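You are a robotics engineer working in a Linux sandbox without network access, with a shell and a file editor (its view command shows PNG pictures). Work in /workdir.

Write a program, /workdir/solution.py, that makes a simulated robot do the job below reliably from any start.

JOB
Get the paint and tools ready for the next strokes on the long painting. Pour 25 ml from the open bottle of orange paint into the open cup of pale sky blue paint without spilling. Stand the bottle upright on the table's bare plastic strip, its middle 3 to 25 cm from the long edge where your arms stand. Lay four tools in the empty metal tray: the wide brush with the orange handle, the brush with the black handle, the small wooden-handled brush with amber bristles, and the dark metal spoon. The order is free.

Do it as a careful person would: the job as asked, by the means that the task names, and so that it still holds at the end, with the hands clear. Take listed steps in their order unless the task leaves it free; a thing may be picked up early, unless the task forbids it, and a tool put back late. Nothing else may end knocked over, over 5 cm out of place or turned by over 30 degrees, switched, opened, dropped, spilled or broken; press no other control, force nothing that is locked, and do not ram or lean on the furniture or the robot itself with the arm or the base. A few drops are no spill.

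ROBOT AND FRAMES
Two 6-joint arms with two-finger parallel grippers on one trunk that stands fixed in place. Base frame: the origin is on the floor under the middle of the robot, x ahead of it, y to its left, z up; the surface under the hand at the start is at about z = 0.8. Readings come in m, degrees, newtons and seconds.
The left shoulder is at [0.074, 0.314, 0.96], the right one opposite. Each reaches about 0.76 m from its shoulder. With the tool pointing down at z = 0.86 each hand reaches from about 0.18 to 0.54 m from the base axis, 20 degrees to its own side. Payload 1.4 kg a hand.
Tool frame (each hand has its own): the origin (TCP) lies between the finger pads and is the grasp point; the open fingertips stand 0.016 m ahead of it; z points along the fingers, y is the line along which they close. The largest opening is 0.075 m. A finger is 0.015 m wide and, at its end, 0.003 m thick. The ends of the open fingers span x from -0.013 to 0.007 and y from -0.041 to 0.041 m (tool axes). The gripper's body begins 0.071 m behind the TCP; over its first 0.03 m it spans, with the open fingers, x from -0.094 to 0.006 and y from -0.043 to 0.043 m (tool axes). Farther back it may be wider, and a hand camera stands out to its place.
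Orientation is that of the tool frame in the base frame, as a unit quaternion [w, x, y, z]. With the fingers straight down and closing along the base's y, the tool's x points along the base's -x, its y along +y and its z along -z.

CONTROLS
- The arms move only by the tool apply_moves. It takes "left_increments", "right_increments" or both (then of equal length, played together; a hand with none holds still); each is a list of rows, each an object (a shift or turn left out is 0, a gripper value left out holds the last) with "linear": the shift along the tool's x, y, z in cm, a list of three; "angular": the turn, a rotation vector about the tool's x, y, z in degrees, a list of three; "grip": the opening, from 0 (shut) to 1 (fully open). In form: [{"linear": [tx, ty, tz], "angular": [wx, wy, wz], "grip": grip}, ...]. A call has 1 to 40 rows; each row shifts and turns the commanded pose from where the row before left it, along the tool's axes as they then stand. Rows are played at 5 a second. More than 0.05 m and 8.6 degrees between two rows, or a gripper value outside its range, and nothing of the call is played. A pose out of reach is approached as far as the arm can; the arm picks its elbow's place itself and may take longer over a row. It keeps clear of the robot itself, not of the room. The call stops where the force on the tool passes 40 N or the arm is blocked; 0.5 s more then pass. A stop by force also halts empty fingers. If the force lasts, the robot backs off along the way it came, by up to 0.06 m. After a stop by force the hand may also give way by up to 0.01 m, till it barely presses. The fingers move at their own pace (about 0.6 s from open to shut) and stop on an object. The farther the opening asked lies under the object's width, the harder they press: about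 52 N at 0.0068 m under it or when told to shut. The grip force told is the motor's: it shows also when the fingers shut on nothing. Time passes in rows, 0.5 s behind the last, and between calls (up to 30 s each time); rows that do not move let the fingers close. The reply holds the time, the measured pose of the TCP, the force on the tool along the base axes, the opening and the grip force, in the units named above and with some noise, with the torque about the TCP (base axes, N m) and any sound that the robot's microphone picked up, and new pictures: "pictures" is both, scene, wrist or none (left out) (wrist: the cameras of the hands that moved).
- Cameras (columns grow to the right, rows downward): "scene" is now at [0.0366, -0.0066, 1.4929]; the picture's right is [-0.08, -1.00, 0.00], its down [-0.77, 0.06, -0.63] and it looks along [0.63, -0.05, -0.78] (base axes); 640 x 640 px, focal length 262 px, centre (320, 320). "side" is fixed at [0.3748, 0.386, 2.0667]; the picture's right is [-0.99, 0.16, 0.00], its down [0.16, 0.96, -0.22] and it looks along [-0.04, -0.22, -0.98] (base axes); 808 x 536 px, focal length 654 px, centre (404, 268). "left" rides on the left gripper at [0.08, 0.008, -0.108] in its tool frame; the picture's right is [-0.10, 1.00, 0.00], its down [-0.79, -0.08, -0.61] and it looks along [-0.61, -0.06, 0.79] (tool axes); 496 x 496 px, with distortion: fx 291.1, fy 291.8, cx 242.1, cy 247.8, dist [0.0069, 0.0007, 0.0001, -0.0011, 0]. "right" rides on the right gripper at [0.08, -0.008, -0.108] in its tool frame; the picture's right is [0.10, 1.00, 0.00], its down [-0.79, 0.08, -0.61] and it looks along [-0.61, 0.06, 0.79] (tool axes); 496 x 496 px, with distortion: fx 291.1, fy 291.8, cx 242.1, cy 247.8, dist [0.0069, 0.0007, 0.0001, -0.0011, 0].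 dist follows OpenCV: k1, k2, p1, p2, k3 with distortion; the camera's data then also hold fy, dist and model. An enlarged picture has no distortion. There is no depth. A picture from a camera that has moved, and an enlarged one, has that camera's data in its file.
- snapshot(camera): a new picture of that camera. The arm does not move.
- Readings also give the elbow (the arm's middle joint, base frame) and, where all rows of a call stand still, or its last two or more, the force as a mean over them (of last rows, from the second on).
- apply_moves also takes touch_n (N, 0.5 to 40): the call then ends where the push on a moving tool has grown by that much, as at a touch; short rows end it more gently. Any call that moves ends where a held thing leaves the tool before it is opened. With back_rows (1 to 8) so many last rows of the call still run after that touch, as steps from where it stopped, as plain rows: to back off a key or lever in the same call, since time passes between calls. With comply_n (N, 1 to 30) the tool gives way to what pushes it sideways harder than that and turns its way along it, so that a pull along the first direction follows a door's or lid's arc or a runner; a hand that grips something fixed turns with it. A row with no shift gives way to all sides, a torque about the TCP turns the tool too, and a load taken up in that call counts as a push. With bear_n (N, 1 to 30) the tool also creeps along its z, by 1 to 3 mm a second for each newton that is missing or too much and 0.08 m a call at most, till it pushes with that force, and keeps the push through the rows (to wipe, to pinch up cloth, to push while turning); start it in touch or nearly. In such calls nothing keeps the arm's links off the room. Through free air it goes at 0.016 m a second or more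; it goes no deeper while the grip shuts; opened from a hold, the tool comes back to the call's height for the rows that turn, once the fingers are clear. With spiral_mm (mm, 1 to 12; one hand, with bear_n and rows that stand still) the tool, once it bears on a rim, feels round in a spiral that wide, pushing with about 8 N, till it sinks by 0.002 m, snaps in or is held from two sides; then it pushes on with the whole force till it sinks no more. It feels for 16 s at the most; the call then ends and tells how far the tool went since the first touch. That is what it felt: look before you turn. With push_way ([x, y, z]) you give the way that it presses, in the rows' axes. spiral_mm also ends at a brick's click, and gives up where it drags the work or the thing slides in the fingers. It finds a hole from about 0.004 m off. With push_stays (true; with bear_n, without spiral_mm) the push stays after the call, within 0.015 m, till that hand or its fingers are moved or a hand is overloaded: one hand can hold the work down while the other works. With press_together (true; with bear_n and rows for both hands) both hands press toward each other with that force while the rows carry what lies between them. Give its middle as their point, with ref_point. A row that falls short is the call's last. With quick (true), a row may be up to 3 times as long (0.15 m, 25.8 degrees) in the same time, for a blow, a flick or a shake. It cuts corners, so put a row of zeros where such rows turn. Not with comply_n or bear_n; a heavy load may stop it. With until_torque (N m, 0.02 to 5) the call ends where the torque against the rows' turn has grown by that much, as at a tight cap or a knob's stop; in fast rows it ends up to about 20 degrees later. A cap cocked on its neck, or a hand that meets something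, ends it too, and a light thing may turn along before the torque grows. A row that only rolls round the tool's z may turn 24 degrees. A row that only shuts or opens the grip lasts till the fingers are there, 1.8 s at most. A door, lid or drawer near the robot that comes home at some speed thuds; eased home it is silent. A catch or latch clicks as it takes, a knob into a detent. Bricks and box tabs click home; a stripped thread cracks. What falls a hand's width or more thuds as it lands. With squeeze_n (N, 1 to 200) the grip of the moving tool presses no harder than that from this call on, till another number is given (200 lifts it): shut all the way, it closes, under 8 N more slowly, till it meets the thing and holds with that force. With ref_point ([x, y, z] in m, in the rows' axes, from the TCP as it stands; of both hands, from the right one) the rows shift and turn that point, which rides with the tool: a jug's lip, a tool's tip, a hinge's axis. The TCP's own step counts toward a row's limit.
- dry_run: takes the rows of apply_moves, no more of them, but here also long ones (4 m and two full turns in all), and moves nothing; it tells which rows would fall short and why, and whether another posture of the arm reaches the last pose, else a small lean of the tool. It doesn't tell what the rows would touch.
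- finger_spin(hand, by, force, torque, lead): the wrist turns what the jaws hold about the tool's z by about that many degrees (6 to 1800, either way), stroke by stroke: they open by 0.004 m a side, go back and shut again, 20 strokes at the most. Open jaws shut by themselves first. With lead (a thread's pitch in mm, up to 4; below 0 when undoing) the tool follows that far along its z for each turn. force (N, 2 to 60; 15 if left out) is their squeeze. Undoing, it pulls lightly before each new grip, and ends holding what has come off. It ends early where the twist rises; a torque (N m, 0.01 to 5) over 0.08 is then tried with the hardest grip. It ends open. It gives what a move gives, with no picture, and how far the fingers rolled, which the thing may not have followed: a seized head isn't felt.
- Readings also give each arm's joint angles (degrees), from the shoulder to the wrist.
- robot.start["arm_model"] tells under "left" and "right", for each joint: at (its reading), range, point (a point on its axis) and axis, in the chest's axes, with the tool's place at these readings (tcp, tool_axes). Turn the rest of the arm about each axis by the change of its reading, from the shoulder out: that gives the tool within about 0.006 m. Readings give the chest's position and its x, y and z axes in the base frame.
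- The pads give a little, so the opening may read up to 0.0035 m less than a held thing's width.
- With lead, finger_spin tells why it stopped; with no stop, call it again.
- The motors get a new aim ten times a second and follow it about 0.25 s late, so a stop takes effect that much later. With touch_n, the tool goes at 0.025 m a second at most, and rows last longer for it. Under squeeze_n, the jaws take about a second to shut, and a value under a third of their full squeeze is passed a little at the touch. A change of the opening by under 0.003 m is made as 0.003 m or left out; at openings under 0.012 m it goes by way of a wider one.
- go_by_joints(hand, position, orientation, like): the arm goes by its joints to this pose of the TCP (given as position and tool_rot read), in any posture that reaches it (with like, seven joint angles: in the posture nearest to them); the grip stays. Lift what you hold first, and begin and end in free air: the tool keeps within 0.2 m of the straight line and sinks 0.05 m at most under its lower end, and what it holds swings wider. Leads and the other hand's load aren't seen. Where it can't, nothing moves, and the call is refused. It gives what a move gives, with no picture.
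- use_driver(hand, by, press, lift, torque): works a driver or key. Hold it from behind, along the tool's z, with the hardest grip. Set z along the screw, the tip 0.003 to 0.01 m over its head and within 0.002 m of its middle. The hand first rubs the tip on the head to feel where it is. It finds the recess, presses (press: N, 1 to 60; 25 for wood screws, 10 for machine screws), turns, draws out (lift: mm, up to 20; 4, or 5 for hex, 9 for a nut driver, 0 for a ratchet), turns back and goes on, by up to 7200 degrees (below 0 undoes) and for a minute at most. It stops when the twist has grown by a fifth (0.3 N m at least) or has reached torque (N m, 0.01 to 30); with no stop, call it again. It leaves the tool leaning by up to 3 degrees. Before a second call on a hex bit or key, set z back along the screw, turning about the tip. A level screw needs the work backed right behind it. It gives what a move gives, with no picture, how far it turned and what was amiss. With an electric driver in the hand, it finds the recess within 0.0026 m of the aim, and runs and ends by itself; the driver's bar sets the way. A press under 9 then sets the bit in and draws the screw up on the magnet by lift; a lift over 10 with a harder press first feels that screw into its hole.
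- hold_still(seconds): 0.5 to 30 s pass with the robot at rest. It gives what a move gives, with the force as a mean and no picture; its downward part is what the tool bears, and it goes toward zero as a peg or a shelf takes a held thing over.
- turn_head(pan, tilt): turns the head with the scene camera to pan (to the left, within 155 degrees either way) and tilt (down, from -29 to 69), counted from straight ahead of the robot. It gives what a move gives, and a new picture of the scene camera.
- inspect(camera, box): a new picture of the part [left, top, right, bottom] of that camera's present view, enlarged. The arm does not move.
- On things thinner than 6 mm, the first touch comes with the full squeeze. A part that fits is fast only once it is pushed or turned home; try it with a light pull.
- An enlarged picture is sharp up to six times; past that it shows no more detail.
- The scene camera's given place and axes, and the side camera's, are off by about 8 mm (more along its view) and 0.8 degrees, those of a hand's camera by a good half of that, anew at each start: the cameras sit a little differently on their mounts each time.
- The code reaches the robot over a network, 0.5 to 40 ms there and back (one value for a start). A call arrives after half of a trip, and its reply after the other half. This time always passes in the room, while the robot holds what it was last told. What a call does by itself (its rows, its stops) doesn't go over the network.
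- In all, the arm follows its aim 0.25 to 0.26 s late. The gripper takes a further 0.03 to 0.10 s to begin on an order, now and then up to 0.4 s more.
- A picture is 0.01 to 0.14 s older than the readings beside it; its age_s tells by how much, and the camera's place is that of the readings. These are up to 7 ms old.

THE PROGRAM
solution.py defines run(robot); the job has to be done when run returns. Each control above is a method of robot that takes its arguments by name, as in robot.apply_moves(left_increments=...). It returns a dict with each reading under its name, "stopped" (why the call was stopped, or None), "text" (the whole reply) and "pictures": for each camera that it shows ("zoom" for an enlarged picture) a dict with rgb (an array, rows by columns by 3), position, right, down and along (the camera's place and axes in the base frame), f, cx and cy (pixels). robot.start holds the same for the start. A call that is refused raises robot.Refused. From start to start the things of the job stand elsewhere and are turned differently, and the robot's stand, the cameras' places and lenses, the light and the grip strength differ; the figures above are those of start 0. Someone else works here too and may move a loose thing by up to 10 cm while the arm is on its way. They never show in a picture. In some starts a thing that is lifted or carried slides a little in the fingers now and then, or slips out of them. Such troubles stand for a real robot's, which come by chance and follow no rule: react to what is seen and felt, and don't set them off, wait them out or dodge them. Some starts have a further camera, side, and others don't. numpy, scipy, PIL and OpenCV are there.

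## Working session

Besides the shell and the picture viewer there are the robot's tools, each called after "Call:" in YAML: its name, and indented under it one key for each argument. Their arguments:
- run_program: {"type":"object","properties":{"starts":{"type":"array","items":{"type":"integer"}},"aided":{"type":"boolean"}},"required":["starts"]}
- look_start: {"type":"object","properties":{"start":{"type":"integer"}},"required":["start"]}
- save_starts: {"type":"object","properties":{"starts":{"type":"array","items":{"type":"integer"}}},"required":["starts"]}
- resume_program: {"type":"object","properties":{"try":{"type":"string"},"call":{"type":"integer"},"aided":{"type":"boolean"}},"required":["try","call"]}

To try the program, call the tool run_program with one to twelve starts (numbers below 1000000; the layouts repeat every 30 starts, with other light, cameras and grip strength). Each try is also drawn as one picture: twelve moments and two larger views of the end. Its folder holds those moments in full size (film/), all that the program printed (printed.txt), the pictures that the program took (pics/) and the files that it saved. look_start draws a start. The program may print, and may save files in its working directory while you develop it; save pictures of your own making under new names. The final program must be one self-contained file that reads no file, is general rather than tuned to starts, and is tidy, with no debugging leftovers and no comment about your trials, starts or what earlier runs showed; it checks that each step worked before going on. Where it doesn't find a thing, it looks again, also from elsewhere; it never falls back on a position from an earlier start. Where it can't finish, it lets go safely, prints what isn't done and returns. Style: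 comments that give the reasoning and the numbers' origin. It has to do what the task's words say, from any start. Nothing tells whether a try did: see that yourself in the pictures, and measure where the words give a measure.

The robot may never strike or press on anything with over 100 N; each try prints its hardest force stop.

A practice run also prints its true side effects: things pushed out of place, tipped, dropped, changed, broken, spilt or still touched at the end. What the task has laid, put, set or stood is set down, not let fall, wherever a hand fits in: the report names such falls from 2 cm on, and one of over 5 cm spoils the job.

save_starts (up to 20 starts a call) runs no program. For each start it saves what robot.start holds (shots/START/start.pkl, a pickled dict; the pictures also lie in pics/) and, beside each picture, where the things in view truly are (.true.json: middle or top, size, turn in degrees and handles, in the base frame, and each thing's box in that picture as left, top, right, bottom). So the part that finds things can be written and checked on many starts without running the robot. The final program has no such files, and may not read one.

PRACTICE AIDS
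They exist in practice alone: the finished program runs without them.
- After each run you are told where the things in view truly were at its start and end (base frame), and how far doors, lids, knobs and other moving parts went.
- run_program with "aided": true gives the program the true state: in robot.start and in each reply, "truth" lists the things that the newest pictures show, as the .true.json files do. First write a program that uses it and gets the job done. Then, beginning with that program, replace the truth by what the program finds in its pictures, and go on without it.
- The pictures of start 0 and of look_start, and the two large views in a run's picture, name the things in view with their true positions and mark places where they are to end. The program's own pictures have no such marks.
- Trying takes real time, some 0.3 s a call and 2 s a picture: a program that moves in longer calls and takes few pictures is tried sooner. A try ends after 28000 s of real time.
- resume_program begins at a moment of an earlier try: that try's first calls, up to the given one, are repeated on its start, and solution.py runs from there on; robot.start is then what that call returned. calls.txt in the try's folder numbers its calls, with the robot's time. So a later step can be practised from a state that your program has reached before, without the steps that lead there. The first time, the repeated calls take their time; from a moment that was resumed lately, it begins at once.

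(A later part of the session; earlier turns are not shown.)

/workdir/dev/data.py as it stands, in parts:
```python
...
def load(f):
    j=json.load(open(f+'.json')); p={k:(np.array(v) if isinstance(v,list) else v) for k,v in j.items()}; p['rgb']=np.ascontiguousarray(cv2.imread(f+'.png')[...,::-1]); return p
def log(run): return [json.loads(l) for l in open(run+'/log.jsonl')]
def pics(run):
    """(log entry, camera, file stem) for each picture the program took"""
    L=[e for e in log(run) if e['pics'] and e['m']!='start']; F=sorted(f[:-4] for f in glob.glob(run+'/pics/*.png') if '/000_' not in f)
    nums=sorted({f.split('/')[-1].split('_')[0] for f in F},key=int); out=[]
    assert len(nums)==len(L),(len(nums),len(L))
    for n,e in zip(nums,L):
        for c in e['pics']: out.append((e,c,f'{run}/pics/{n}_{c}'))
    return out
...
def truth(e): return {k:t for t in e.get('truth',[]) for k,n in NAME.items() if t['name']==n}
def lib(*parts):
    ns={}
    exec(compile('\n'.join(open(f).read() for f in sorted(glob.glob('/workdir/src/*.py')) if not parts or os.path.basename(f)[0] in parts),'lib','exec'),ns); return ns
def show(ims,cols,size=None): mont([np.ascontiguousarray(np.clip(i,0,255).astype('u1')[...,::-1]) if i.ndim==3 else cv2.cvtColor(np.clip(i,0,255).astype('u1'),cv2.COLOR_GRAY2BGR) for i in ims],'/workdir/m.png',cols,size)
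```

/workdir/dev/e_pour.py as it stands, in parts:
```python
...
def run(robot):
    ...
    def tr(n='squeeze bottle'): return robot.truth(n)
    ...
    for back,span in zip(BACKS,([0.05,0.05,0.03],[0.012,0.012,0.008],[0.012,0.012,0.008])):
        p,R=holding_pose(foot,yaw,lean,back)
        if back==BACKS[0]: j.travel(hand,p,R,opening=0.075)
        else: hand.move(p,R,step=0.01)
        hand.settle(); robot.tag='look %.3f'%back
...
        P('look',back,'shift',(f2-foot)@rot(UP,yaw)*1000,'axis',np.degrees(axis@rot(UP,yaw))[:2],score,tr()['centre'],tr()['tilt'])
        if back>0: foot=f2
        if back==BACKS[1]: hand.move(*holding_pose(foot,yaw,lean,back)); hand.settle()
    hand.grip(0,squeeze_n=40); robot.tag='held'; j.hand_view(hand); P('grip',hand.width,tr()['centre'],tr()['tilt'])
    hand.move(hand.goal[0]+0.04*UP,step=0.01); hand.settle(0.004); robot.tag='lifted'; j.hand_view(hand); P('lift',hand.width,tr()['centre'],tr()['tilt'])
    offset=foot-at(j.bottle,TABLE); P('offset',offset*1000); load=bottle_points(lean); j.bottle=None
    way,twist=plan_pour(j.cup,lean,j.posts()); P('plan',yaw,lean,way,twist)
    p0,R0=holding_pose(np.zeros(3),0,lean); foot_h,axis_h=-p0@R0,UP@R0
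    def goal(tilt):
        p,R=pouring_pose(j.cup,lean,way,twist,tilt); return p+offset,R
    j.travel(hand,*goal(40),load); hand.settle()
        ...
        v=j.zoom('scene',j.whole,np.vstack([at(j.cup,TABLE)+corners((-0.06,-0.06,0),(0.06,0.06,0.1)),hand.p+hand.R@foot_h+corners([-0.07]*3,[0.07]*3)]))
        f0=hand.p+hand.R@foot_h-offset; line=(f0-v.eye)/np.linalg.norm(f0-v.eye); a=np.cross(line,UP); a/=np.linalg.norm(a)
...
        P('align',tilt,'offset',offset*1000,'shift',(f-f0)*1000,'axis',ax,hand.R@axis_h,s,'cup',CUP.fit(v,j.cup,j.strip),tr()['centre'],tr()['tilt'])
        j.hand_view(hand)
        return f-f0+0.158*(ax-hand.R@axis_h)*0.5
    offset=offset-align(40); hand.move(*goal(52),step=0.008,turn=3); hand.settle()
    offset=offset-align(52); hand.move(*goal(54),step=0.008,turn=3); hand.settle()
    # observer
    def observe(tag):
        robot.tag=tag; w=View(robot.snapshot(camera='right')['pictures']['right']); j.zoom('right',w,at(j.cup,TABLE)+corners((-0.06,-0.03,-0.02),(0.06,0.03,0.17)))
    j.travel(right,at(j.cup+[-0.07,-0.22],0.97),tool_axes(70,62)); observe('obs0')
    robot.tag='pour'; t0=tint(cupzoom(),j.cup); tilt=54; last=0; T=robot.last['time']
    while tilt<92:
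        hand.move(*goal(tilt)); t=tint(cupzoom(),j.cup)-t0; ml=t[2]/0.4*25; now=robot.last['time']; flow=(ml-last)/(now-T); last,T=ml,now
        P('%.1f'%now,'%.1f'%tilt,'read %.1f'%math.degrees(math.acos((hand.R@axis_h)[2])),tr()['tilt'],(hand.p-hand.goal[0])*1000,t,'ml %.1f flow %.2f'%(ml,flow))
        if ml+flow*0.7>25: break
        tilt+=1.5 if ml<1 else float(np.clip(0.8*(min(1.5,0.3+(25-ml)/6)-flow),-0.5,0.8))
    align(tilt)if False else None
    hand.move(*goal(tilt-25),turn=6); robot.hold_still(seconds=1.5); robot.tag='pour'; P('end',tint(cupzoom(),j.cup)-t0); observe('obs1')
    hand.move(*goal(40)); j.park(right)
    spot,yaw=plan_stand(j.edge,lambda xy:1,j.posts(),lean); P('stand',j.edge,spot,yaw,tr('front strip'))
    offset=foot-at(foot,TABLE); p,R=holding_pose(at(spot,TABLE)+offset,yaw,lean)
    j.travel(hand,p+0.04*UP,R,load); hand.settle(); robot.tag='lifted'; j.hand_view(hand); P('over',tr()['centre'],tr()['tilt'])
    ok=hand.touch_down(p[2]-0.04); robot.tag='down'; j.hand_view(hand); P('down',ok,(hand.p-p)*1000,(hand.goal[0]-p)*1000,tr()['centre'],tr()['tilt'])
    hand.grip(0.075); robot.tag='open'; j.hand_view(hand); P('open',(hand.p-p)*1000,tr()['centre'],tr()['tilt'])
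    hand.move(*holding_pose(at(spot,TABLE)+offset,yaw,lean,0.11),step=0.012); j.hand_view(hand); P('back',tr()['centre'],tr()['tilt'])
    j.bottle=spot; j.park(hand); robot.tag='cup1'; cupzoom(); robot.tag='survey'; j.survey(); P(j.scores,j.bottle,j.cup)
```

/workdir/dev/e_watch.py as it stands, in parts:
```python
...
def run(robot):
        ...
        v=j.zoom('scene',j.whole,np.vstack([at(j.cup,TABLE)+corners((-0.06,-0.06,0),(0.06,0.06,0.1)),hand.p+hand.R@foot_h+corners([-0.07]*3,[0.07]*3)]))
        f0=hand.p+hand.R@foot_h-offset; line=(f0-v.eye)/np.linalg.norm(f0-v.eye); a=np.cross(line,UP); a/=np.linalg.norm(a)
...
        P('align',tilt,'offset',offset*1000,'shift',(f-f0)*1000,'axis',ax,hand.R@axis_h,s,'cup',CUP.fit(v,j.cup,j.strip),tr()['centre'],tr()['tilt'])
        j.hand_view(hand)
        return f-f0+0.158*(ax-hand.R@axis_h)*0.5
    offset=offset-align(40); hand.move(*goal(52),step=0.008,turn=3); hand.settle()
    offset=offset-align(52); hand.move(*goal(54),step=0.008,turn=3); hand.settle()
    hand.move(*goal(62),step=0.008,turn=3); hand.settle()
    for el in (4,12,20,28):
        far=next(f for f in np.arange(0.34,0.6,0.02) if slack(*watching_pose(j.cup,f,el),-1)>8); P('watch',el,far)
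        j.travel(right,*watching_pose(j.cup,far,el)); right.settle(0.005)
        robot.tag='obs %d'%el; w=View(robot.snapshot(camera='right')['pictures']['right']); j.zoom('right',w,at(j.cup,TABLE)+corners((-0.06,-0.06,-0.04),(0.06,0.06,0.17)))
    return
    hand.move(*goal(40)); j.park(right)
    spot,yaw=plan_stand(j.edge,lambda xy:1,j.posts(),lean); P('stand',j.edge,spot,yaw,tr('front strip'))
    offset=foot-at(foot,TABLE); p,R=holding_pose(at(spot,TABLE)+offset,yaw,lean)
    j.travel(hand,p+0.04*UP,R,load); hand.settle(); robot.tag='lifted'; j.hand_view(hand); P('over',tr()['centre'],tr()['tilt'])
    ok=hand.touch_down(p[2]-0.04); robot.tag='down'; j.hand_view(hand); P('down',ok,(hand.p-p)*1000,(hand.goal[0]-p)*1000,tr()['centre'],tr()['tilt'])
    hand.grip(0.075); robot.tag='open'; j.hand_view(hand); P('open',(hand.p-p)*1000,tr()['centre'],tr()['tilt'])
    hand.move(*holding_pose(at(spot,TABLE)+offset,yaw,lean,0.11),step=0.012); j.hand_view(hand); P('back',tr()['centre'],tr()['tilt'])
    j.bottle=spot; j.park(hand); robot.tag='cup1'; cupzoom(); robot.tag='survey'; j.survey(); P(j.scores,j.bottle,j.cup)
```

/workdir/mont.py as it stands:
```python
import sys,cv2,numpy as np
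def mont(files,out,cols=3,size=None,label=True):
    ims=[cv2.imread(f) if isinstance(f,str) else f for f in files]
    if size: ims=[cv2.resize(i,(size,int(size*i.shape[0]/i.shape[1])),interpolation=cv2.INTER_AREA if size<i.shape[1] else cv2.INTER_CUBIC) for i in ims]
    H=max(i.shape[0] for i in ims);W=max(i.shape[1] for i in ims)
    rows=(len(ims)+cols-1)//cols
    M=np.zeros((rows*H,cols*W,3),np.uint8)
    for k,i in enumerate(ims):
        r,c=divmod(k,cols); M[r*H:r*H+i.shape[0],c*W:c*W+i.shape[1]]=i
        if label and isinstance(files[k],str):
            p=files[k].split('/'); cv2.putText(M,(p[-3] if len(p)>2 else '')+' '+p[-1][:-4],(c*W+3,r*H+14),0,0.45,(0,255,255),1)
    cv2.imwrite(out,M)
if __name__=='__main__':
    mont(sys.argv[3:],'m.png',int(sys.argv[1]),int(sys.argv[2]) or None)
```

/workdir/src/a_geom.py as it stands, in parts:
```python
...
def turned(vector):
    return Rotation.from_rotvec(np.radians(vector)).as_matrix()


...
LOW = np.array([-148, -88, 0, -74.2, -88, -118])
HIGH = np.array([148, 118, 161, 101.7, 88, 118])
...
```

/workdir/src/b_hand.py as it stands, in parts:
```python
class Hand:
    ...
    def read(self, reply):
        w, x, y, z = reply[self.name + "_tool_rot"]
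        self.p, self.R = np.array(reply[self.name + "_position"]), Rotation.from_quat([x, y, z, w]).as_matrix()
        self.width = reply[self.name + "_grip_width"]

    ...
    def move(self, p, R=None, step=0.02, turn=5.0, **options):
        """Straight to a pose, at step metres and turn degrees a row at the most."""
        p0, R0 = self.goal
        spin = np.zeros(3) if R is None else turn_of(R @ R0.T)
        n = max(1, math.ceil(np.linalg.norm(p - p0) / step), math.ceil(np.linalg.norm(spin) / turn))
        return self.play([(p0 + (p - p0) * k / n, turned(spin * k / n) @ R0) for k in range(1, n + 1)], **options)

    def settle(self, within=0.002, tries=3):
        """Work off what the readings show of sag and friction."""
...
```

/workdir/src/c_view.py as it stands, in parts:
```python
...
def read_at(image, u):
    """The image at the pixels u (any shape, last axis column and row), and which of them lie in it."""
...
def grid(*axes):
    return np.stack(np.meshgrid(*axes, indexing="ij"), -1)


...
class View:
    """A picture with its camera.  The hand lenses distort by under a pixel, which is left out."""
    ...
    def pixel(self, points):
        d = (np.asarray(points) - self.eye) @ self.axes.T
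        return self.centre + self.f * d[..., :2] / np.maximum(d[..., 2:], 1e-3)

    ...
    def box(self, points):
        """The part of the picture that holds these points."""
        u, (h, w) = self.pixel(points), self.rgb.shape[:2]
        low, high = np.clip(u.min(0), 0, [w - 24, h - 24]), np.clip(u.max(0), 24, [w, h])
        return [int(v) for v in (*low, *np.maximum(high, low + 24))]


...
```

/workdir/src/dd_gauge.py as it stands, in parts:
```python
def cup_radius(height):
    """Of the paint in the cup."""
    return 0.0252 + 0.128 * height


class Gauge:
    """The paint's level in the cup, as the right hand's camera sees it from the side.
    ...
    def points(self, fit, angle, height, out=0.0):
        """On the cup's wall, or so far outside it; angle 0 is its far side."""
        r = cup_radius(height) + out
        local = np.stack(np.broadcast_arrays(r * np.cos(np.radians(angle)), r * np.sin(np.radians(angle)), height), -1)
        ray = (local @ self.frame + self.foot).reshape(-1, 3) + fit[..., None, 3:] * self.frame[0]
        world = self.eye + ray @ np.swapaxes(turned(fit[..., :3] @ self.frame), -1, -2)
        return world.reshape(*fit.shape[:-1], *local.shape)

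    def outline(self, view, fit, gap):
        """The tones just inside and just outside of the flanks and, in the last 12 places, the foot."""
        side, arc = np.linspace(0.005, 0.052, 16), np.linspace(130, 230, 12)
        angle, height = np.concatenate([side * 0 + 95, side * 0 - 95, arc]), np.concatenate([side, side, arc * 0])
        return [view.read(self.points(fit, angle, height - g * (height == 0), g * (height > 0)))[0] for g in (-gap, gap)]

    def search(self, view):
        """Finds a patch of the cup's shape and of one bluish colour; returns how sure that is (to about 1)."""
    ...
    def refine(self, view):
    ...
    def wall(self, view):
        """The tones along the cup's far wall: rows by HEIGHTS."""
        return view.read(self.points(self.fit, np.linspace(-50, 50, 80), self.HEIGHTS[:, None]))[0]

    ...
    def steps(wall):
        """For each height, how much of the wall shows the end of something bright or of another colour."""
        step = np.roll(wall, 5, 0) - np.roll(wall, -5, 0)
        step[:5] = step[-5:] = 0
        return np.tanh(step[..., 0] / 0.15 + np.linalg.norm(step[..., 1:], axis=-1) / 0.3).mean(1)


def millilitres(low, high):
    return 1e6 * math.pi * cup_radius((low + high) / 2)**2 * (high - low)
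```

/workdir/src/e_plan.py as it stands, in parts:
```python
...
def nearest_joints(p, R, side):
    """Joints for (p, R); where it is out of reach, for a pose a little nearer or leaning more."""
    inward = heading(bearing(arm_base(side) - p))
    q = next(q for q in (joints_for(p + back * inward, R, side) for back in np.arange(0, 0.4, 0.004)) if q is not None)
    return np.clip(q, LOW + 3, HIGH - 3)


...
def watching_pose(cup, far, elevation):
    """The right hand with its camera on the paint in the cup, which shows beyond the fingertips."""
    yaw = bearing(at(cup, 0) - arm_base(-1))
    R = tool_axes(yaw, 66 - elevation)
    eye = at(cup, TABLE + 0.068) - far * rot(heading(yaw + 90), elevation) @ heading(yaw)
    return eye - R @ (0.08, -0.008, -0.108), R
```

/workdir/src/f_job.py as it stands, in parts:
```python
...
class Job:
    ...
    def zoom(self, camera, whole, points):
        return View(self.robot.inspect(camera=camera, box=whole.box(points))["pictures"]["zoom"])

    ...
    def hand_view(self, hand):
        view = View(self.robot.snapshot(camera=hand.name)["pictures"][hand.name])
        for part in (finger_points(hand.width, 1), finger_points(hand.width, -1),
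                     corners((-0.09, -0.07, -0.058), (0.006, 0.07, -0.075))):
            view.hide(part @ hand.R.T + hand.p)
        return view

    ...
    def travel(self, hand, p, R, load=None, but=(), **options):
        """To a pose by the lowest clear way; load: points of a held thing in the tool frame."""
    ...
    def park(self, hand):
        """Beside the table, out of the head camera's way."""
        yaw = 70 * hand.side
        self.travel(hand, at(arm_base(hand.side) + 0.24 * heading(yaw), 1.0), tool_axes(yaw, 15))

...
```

View /workdir/m.png

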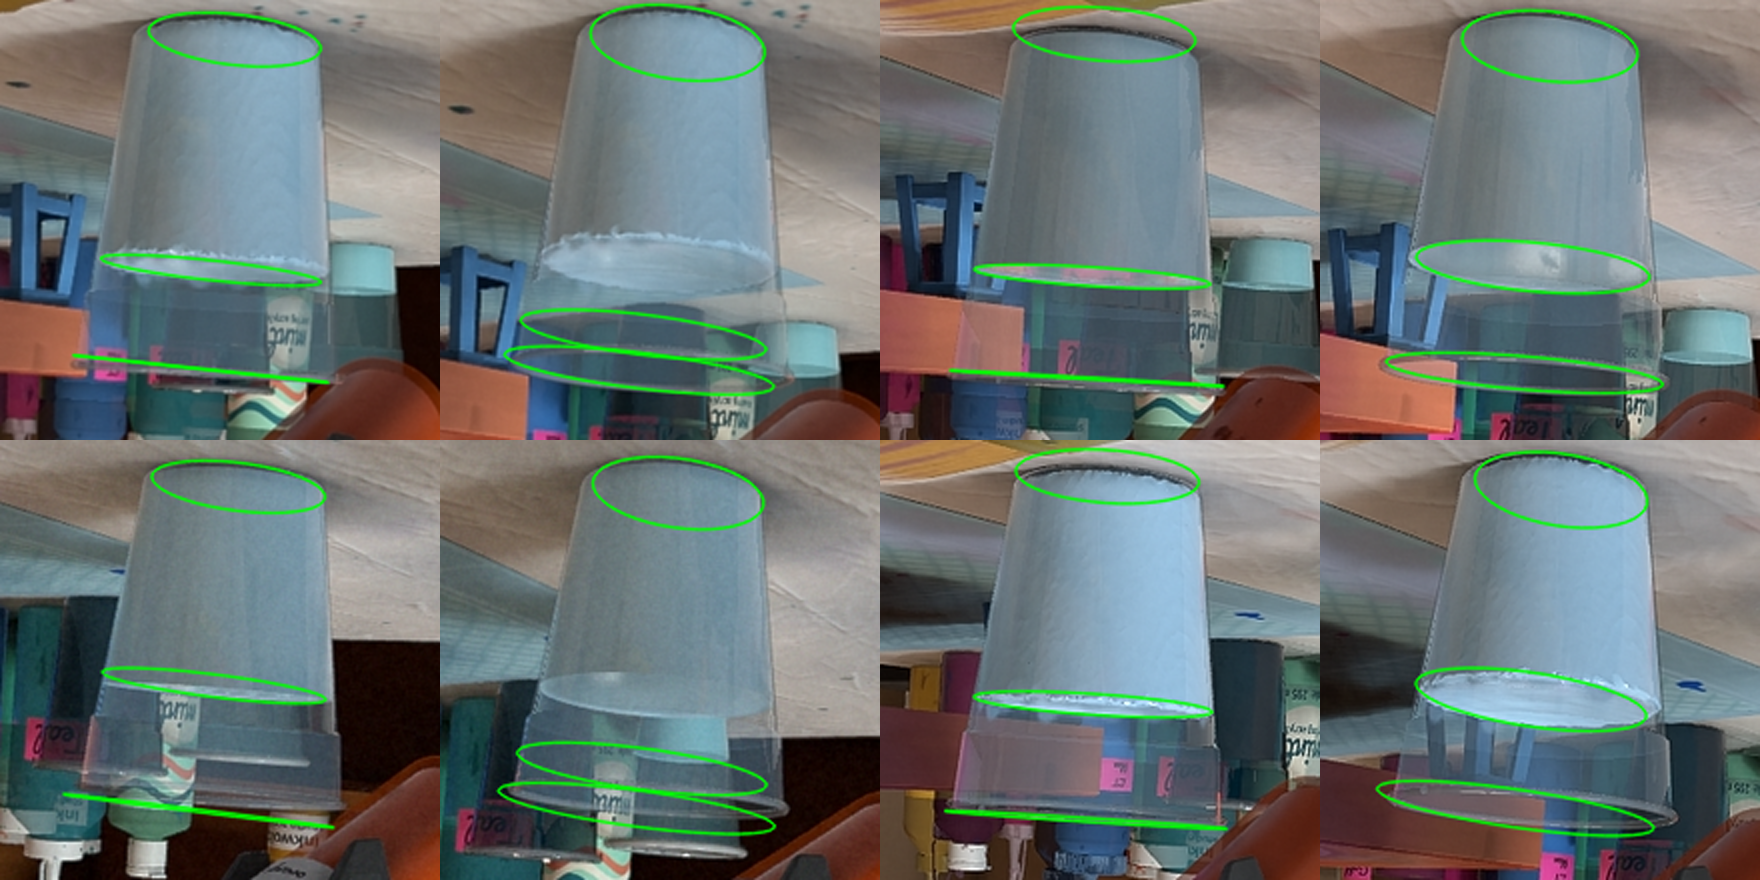

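```bash
cd /workdir && cat > /tmp/a.py <<'E'
from data import *
globals().update(lib())
ims=[]
for run,tag,fit in (('runs/019_start12','obs 4',[-1.5,-1.55,0.75,0]),('runs/019_start12','obs 28',None),('runs/019_start3','obs 4',[-1.3,-5.3,4.3,0])):
    P=pics(run); w,v=[View(load(f)) for e,c,f in P if e['tag']==tag]; T=truth(log(run)[0])['cup']; G=Gauge(w.eye,T['centre'])
    if fit is None: G.search(w); G.refine(v); fit=G.fit*[1,1,1,0]
    fit=np.array(fit); L=grid([0],np.arange(0.05,-0.05,-1/6000),np.arange(0.11,-0.015,-1/6000))[0].transpose(1,0,2)
    W=G.eye+(L@G.frame+G.foot)@turned(fit[:3]@G.frame).T
    im=read_at(v.rgb,v.pixel(W))[0].copy()
    for a in range(0,600,60): im[::6,a]=(0,255,0)
    for z in range(0,750,60): im[z,::6]=(0,255,0)
    ims.append(im)
show(ims,3)
E
./py /tmp/a.py
```

```text
(no output)
```

View /workdir/m.png

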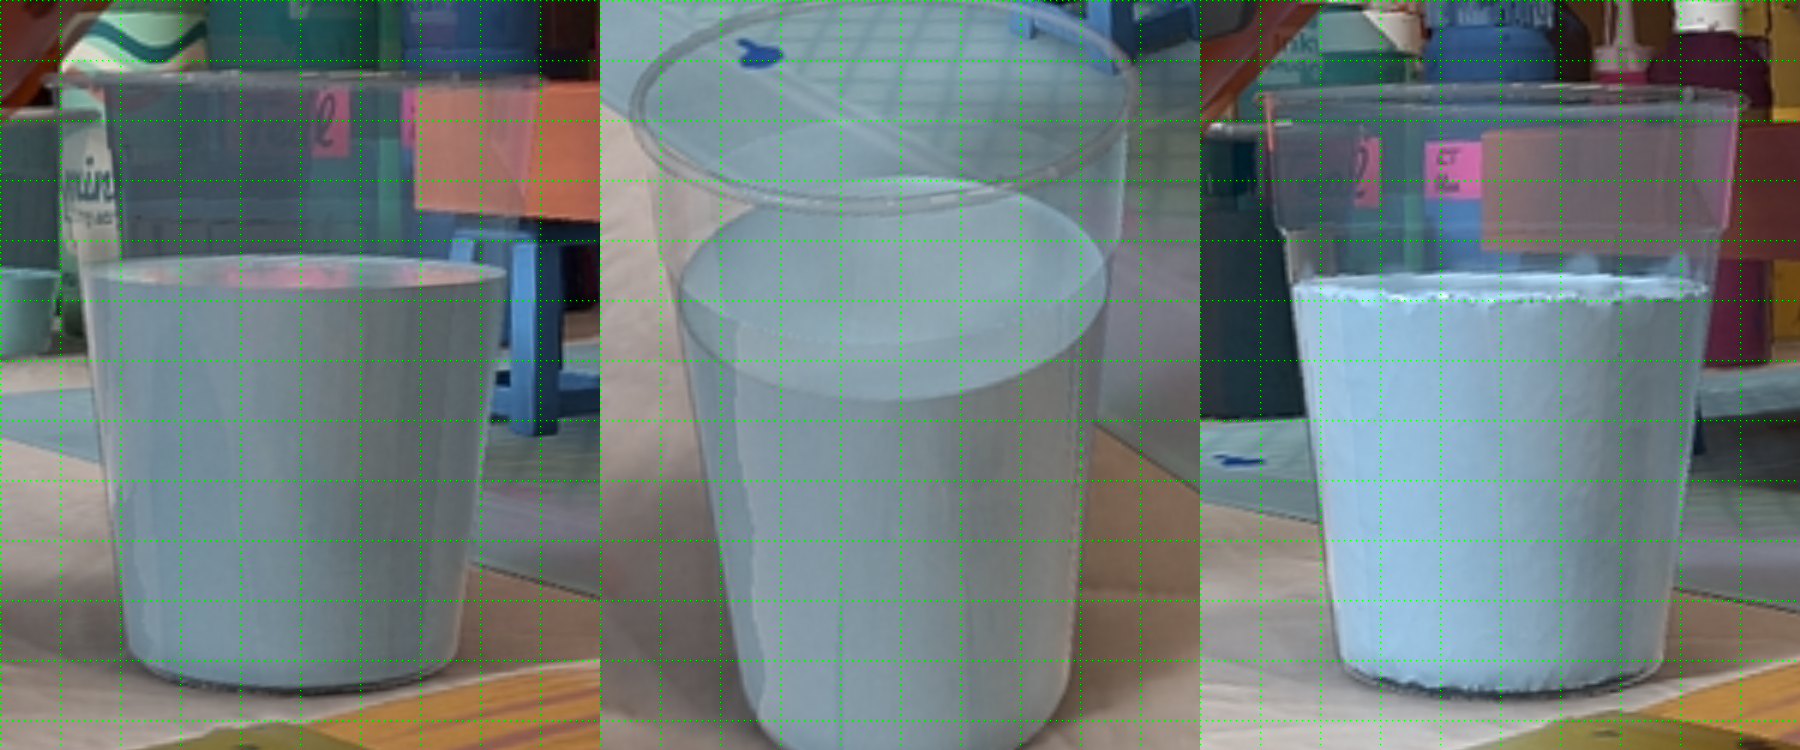

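```bash
cd /workdir && python3 - <<'E'
s=open('src/dd_gauge.py').read()
s=s.replace("0.0252 + 0.128","0.0255 + 0.128").replace("height - g * (height == 0), g * (height > 0))","height - g * (height == 0), 0.0008 + g * (height > 0))")
open('src/dd_gauge.py','w').write(s)
s=open('dev/e_pour.py').read()
a=s.index("    # observer"); b=s.index("    hand.move(*goal(40)); j.park(right)")
s=s[:a]+'''    hand.move(*goal(62),step=0.008,turn=3); hand.settle()
    j.travel(right,*watching_pose(j.cup,0.36,5),opening=0.075); right.settle(0.004); robot.hold_still(seconds=1)
    robot.tag='obs'; w=View(robot.snapshot(camera='right')['pictures']['right']); G=Gauge(w.eye,j.cup); s=G.search(w)
    def see(): return j.zoom('right',w,G.points(G.fit,np.arange(0,360,45)[:,None],np.array([-0.004,0.125]),0.015).reshape(-1,3))
    v=see(); G.refine(v); box=w.box(G.points(G.fit,np.arange(0,360,45)[:,None],np.array([0.04,0.125]),0.01).reshape(-1,3))
    def see(): return View(robot.inspect(camera='right',box=box)['pictures']['zoom'])
    robot.tag='pour'; st=G.steps(G.wall(see())); H=G.HEIGHTS; h0=h=H[(st*(H<0.072)).argmax()]; P('gauge',s,G.fit.tolist(),j.cup.tolist(),h0,st.max())
    tilt=64; hist=[]
    while tilt<92:
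        hand.move(*goal(tilt)); st=G.steps(G.wall(see())); h=H[(st*(H>h-0.002)*(H<h+0.003)).argmax()]; ml=millilitres(h0,h); now=robot.last['time']; hist.append((now,ml))
        flow=np.polyfit(*np.array(hist[-4:]).T,1)[0] if len(hist)>3 else 0
        P('%.1f'%now,'%.1f'%tilt,'read %.1f'%math.degrees(math.acos((hand.R@axis_h)[2])),tr()['tilt'] if tr() else None,'h %.1f %.2f ml %.1f flow %.2f'%(h*1e3,st[H==h][0],ml,flow))
        if ml+flow*0.7>25: break
        tilt+=0.9 if tilt<70 and ml<1.5 else 0.5 if ml<1.5 else float(np.clip(0.1+0.4*(min(1.8,0.4+(25-ml)/6)-flow),-0.5,0.5))
    hand.move(*goal(tilt-15),turn=8)
    for k in range(4):
        robot.tag='after'; st=G.steps(G.wall(see())); h=H[(st*(H>h-0.002)*(H<h+0.003)).argmax()]; P('after',robot.last['time'],millilitres(h0,h)); robot.hold_still(seconds=1+k)
'''+s[b:]
s=s.replace("j.hand_view(hand); P('back',tr()['centre'],tr()['tilt'])","robot.hold_still(seconds=8); robot.tag='back'; j.hand_view(hand); P('back',tr()['centre'],tr()['tilt'])").replace("BACKS[1]: hand.move","BACKS[1]: hand.move")
open('dev/e_pour.py','w').write(s)
s=open('src/e_plan.py').read()
s=s.replace("return np.clip(q, LOW + 3, HIGH - 3)","return np.clip(q, LOW + 3, HIGH - 3)")
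open('src/e_plan.py','w').write(s)
E
./build e_pour; cat > /tmp/a.py <<'E'
from data import *
globals().update(lib())
L=log('runs/018_start12'); 
for e in L[-3:]: print(e['m'],e.get('left_joint angles'),e.get('left_position'),[k for k in e if 'reach' in k],[e[k] for k in e if 'reach' in k])
E
./py /tmp/a.py
```

```text
apply_moves [-3.5, -50.4, 0.0, 159.3, 19.6, 90.4, 0.4] [0.2878, 0.3147, 0.9212] ['left hand out of reach, approached as far as the arm can'] ["row 9 (row 9: the arm would meet the robot's body; short by 0.012 m and 1.0 degrees)"]
snapshot None None [] []
apply_moves [-3.5, -50.4, 0.0, 159.3, 19.6, 90.4, 0.4] [0.2879, 0.3147, 0.9212] ['left hand out of reach, approached as far as the arm can'] ["row 1 (row 1: the arm would meet the robot's body; short by 0.03 m and 0.0 degrees)"]
```

Call:
run_program:
  starts: [3,17,10]
  aided: true

```text
start 3: the program ran to its end; ended at 142 s after 173 calls; force stops 0; side effects: none; picture: runs/020_start3/film.png
truly, at the start (base frame, m): orange squeeze bottle middle [0.525, 0.261, 0.879], turned 120.0 degrees; sky blue paint cup middle [0.52, 0.16, 0.847], turned -90.0 degrees; bare front strip top [0.41, 0.031, 0.8], turned -90.0 degrees; wide orange brush middle [0.421, 0.065, 0.809], turned 0.0 degrees; metal drip tray middle [0.419, -0.167, 0.811], turned 176.0 degrees; black mop brush middle [0.372, 0.006, 0.81], turned -2.0 degrees; small amber brush middle [0.478, -0.437, 0.804], turned 92.0 degrees; old spoon middle [0.305, 0.185, 0.803], turned 84.0 degrees; orange nozzle cap middle [0.4, 0.45, 0.826], turned -90.0 degrees; sky blue cup lid middle [0.48, 0.55, 0.803], turned -90.0 degrees; canvas riser middle [0.726, 0.324, 0.83], turned -90.0 degrees; canvas riser middle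 [0.73, -0.242, 0.83], turned -76.0 degrees; viridian cup lid middle [0.719, 0.482, 0.898], turned -50.0 degrees; viridian paint cup middle [0.719, 0.481, 0.849], turned -50.0 degrees; aqua cup lid middle [0.673, 0.563, 0.886], turned 10.0 degrees; aqua paint cup middle [0.673, 0.563, 0.843], turned 10.0 degrees
truly, at the end (base frame, m): orange squeeze bottle middle [0.403, 0.294, 0.879], turned 118.0 degrees; sky blue paint cup middle [0.52, 0.16, 0.847], turned -90.0 degrees; bare front strip top [0.41, 0.031, 0.8], turned -90.0 degrees; wide orange brush middle [0.421, 0.065, 0.809], turned 0.0 degrees; metal drip tray middle [0.419, -0.167, 0.811], turned 176.0 degrees; black mop brush middle [0.372, 0.006, 0.81], turned -2.0 degrees; small amber brush middle [0.478, -0.437, 0.804], turned 92.0 degrees; old spoon middle [0.305, 0.185, 0.803], turned 84.0 degrees; orange nozzle tip middle [0.4, 0.45, 0.851], turned -90.0 degrees; orange nozzle cap middle [0.4, 0.45, 0.826], turned -90.0 degrees; sky blue cup lid middle [0.48, 0.55, 0.803], turned -90.0 degrees

start 17: the program ran to its end; ended at 159 s after 194 calls; force stops 0; side effects: none; picture: runs/020_start17/film.png
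truly, at the start (base frame, m): orange squeeze bottle middle [0.38, 0.447, 0.879], turned 108.0 degrees; sky blue paint cup middle [0.488, 0.333, 0.847], turned 21.0 degrees; bare front strip top [0.41, 0.131, 0.8], turned -90.0 degrees; wide orange brush middle [0.421, 0.165, 0.809], turned 0.0 degrees; metal drip tray middle [0.433, -0.121, 0.811], turned 84.0 degrees; black mop brush middle [0.364, 0.094, 0.81], turned 172.0 degrees; small amber brush middle [0.478, -0.354, 0.804], turned -29.0 degrees; old spoon middle [0.341, 0.255, 0.803], turned 20.0 degrees; orange nozzle tip middle [0.4, 0.55, 0.851], turned -90.0 degrees; orange nozzle cap middle [0.4, 0.55, 0.826], turned -90.0 degrees; sky blue cup lid middle [0.48, 0.65, 0.803], turned -90.0 degrees; canvas riser middle [0.73, -0.142, 0.83], turned -76.0 degrees; aqua cup lid middle [0.673, 0.663, 0.886], turned 10.0 degrees; aqua paint cup middle [0.673, 0.663, 0.843], turned 10.0 degrees
truly, at the end (base frame, m): orange squeeze bottle middle [0.397, 0.442, 0.879], turned 97.0 degrees; sky blue paint cup middle [0.488, 0.333, 0.847], turned 21.0 degrees; bare front strip top [0.41, 0.131, 0.8], turned -90.0 degrees; wide orange brush middle [0.421, 0.165, 0.809], turned 0.0 degrees; metal drip tray middle [0.433, -0.121, 0.811], turned 84.0 degrees; black mop brush middle [0.364, 0.094, 0.81], turned 172.0 degrees; small amber brush middle [0.478, -0.354, 0.804], turned -29.0 degrees; old spoon middle [0.341, 0.255, 0.803], turned 20.0 degrees; orange nozzle tip middle [0.4, 0.55, 0.851], turned -90.0 degrees; orange nozzle cap middle [0.4, 0.55, 0.826], turned -90.0 degrees; sky blue cup lid middle [0.48, 0.65, 0.803], turned -90.0 degrees

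start 10: the program ran to its end; ended at 137 s after 158 calls; force stops 0; side effects: none; picture: runs/020_start10/film.png
truly, at the start (base frame, m): orange squeeze bottle middle [0.535, 0.343, 0.879], turned 76.0 degrees; sky blue paint cup middle [0.514, 0.222, 0.847], turned 21.0 degrees; bare front strip top [0.46, 0.081, 0.8], turned -90.0 degrees; wide orange brush middle [0.471, 0.115, 0.809], turned 0.0 degrees; metal drip tray middle [0.475, -0.13, 0.811], turned 0.0 degrees; black mop brush middle [0.471, 0.036, 0.81], turned 0.0 degrees; small amber brush middle [0.416, -0.377, 0.804], turned 151.0 degrees; old spoon middle [0.412, 0.315, 0.803], turned 104.0 degrees; orange nozzle tip middle [0.45, 0.5, 0.851], turned -90.0 degrees; orange nozzle cap middle [0.45, 0.5, 0.826], turned -90.0 degrees; sky blue cup lid middle [0.53, 0.6, 0.803], turned -90.0 degrees; canvas riser middle [0.78, -0.192, 0.83], turned -76.0 degrees; aqua cup lid middle [0.723, 0.613, 0.886], turned 10.0 degrees; aqua paint cup middle [0.723, 0.613, 0.843], turned 10.0 degrees
truly, at the end (base frame, m): orange squeeze bottle middle [0.503, 0.345, 0.879], turned 88.0 degrees; sky blue paint cup middle [0.514, 0.222, 0.847], turned 21.0 degrees; bare front strip top [0.46, 0.081, 0.8], turned -90.0 degrees; wide orange brush middle [0.471, 0.115, 0.809], turned 0.0 degrees; metal drip tray middle [0.475, -0.13, 0.811], turned 0.0 degrees; black mop brush middle [0.471, 0.036, 0.81], turned 0.0 degrees; small amber brush middle [0.416, -0.377, 0.804], turned 151.0 degrees; old spoon middle [0.412, 0.315, 0.803], turned 104.0 degrees; orange nozzle tip middle [0.45, 0.5, 0.851], turned -90.0 degrees; orange nozzle cap middle [0.45, 0.5, 0.826], turned -90.0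 degrees; sky blue cup lid middle [0.53, 0.6, 0.803], turned -90.0 degrees
truly, parts that move: teal nozzle tip turns from 0 (shut) to 130 (open) degrees: -0 at the start, -0 to -0 on the way, -0 at the end
```

```bash
cd /workdir; ls; ls runs | tail -20; wc -l src/*.py dev/*.py; cat dev/e_pour.py
```

```text
build
dev
m1.png
mont.py
pics
py
runs
shots
solution.py
src
start0
tab.py
015_start12
015_start17
015_start20
015_start23
015_start26
015_start28
015_start29
015_start4
015_start6
016_start0
017_start0
018_start0
018_start12
019_start10
019_start12
019_start17
019_start3
020_start10
020_start17
020_start3
   99 src/a_geom.py
   75 src/b_hand.py
   90 src/c_view.py
  232 src/d_things.py
   68 src/dd_gauge.py
  241 src/e_plan.py
  137 src/f_job.py
   39 dev/arm0.py
   21 dev/data.py
   67 dev/e_pour.py
   14 dev/e_survey.py
   16 dev/e_tools.py
   56 dev/e_watch.py
   47 dev/exp0.py
   26 dev/exp1.py
   15 dev/exp2.py
   20 dev/exp3.py
   33 dev/exp4.py
   15 dev/exp5.py
   39 dev/feas.py
   21 dev/fing.py
   41 dev/kin0.py
   16 dev/log.py
 1428 total
def P(*a): print(*[np.round(x,4) if isinstance(x,(np.ndarray,float)) else x for x in a],file=_F,flush=True)
def tint(view,cup):
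    a=np.radians(np.linspace(-40,40,9)+bearing(view.eye[:2]-cup)); z=np.linspace(0.006,0.03,7)[:,None]
    pts=np.stack([cup[0]+(0.025+z*0.13)*np.cos(a),cup[1]+(0.025+z*0.13)*np.sin(a),TABLE+z+0*a],-1)
    return np.median(view.read(pts)[0].reshape(-1,3),0)
def run(robot):
    global _F; _F=open('notes.txt','w'); np.set_printoptions(suppress=True,linewidth=200)
    robot=Logged(robot); j=Job(robot); hand=j.hands[1]; right=j.hands[-1]
    def tr(n='squeeze bottle'): return robot.truth(n)
    for h in j.hands.values():
        h.move(at(h.p,1.0),step=0.03); j.park(h)
    robot.tag='survey'; j.survey(); P(j.scores,j.cap,j.bottle,j.cup,tr()['centre'],tr('blue paint cup')['centre'])
    def cupzoom(): return j.zoom('scene',j.whole,corners((*(j.cup-0.05),TABLE),(*(j.cup+0.05),TABLE+0.1)))
    robot.tag='cup0'; cupzoom()
    _,_,yaw,lean=plan_hold(j.bottle,j.posts(['bottle'])); foot,axis=at(j.bottle,TABLE),UP
    for back,span in zip(BACKS,([0.05,0.05,0.03],[0.012,0.012,0.008],[0.012,0.012,0.008])):
        p,R=holding_pose(foot,yaw,lean,back)
        if back==BACKS[0]: j.travel(hand,p,R,opening=0.075)
        else: hand.move(p,R,step=0.01)
        hand.settle(); robot.tag='look %.3f'%back
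        f2,axis,score=BOTTLE.spot(j.hand_view(hand),foot,UP,np.diag(span)@rot(UP,yaw).T)
        P('look',back,'shift',(f2-foot)@rot(UP,yaw)*1000,'axis',np.degrees(axis@rot(UP,yaw))[:2],score,tr()['centre'],tr()['tilt'])
        if back>0: foot=f2
        if back==BACKS[1]: hand.move(*holding_pose(foot,yaw,lean,back)); hand.settle()
    hand.grip(0,squeeze_n=40); robot.tag='held'; j.hand_view(hand); P('grip',hand.width,tr()['centre'],tr()['tilt'])
    hand.move(hand.goal[0]+0.04*UP,step=0.01); hand.settle(0.004); robot.tag='lifted'; j.hand_view(hand); P('lift',hand.width,tr()['centre'],tr()['tilt'])
    offset=foot-at(j.bottle,TABLE); P('offset',offset*1000); load=bottle_points(lean); j.bottle=None
    way,twist=plan_pour(j.cup,lean,j.posts()); P('plan',yaw,lean,way,twist)
    p0,R0=holding_pose(np.zeros(3),0,lean); foot_h,axis_h=-p0@R0,UP@R0
    def goal(tilt):
        p,R=pouring_pose(j.cup,lean,way,twist,tilt); return p+offset,R
    j.travel(hand,*goal(40),load); hand.settle()
    def align(tilt):
        robot.tag='align %d %.1f %d %d'%(tilt,way,twist,lean)
        v=j.zoom('scene',j.whole,np.vstack([at(j.cup,TABLE)+corners((-0.06,-0.06,0),(0.06,0.06,0.1)),hand.p+hand.R@foot_h+corners([-0.07]*3,[0.07]*3)]))
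        f0=hand.p+hand.R@foot_h-offset; line=(f0-v.eye)/np.linalg.norm(f0-v.eye); a=np.cross(line,UP); a/=np.linalg.norm(a)
        f,ax,s=BOTTLE.spot(v,f0,hand.R@axis_h,np.array([a*0.035,np.cross(line,a)*0.035,line*0.0015]))
        P('align',tilt,'offset',offset*1000,'shift',(f-f0)*1000,'axis',ax,hand.R@axis_h,s,'cup',CUP.fit(v,j.cup,j.strip),tr()['centre'],tr()['tilt'])
        j.hand_view(hand)
        return f-f0+0.158*(ax-hand.R@axis_h)*0.5
    offset=offset-align(40); hand.move(*goal(52),step=0.008,turn=3); hand.settle()
    offset=offset-align(52); hand.move(*goal(54),step=0.008,turn=3); hand.settle()
    hand.move(*goal(62),step=0.008,turn=3); hand.settle()
    j.travel(right,*watching_pose(j.cup,0.36,5),opening=0.075); right.settle(0.004); robot.hold_still(seconds=1)
    robot.tag='obs'; w=View(robot.snapshot(camera='right')['pictures']['right']); G=Gauge(w.eye,j.cup); s=G.search(w)
    def see(): return j.zoom('right',w,G.points(G.fit,np.arange(0,360,45)[:,None],np.array([-0.004,0.125]),0.015).reshape(-1,3))
    v=see(); G.refine(v); box=w.box(G.points(G.fit,np.arange(0,360,45)[:,None],np.array([0.04,0.125]),0.01).reshape(-1,3))
    def see(): return View(robot.inspect(camera='right',box=box)['pictures']['zoom'])
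    robot.tag='pour'; st=G.steps(G.wall(see())); H=G.HEIGHTS; h0=h=H[(st*(H<0.072)).argmax()]; P('gauge',s,G.fit.tolist(),j.cup.tolist(),h0,st.max())
    tilt=64; hist=[]
    while tilt<92:
        hand.move(*goal(tilt)); st=G.steps(G.wall(see())); h=H[(st*(H>h-0.002)*(H<h+0.003)).argmax()]; ml=millilitres(h0,h); now=robot.last['time']; hist.append((now,ml))
        flow=np.polyfit(*np.array(hist[-4:]).T,1)[0] if len(hist)>3 else 0
        P('%.1f'%now,'%.1f'%tilt,'read %.1f'%math.degrees(math.acos((hand.R@axis_h)[2])),tr()['tilt'] if tr() else None,'h %.1f %.2f ml %.1f flow %.2f'%(h*1e3,st[H==h][0],ml,flow))
        if ml+flow*0.7>25: break
        tilt+=0.9 if tilt<70 and ml<1.5 else 0.5 if ml<1.5 else float(np.clip(0.1+0.4*(min(1.8,0.4+(25-ml)/6)-flow),-0.5,0.5))
    hand.move(*goal(tilt-15),turn=8)
    for k in range(4):
        robot.tag='after'; st=G.steps(G.wall(see())); h=H[(st*(H>h-0.002)*(H<h+0.003)).argmax()]; P('after',robot.last['time'],millilitres(h0,h)); robot.hold_still(seconds=1+k)
    hand.move(*goal(40)); j.park(right)
    spot,yaw=plan_stand(j.edge,lambda xy:1,j.posts(),lean); P('stand',j.edge,spot,yaw,tr('front strip'))
    offset=foot-at(foot,TABLE); p,R=holding_pose(at(spot,TABLE)+offset,yaw,lean)
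    j.travel(hand,p+0.04*UP,R,load); hand.settle(); robot.tag='lifted'; j.hand_view(hand); P('over',tr()['centre'],tr()['tilt'])
    ok=hand.touch_down(p[2]-0.04); robot.tag='down'; j.hand_view(hand); P('down',ok,(hand.p-p)*1000,(hand.goal[0]-p)*1000,tr()['centre'],tr()['tilt'])
    hand.grip(0.075); robot.tag='open'; j.hand_view(hand); P('open',(hand.p-p)*1000,tr()['centre'],tr()['tilt'])
    hand.move(*holding_pose(at(spot,TABLE)+offset,yaw,lean,0.11),step=0.012); robot.hold_still(seconds=8); robot.tag='back'; j.hand_view(hand); P('back',tr()['centre'],tr()['tilt'])
    j.bottle=spot; j.park(hand); robot.tag='cup1'; cupzoom(); robot.tag='survey'; j.survey(); P(j.scores,j.bottle,j.cup)
```

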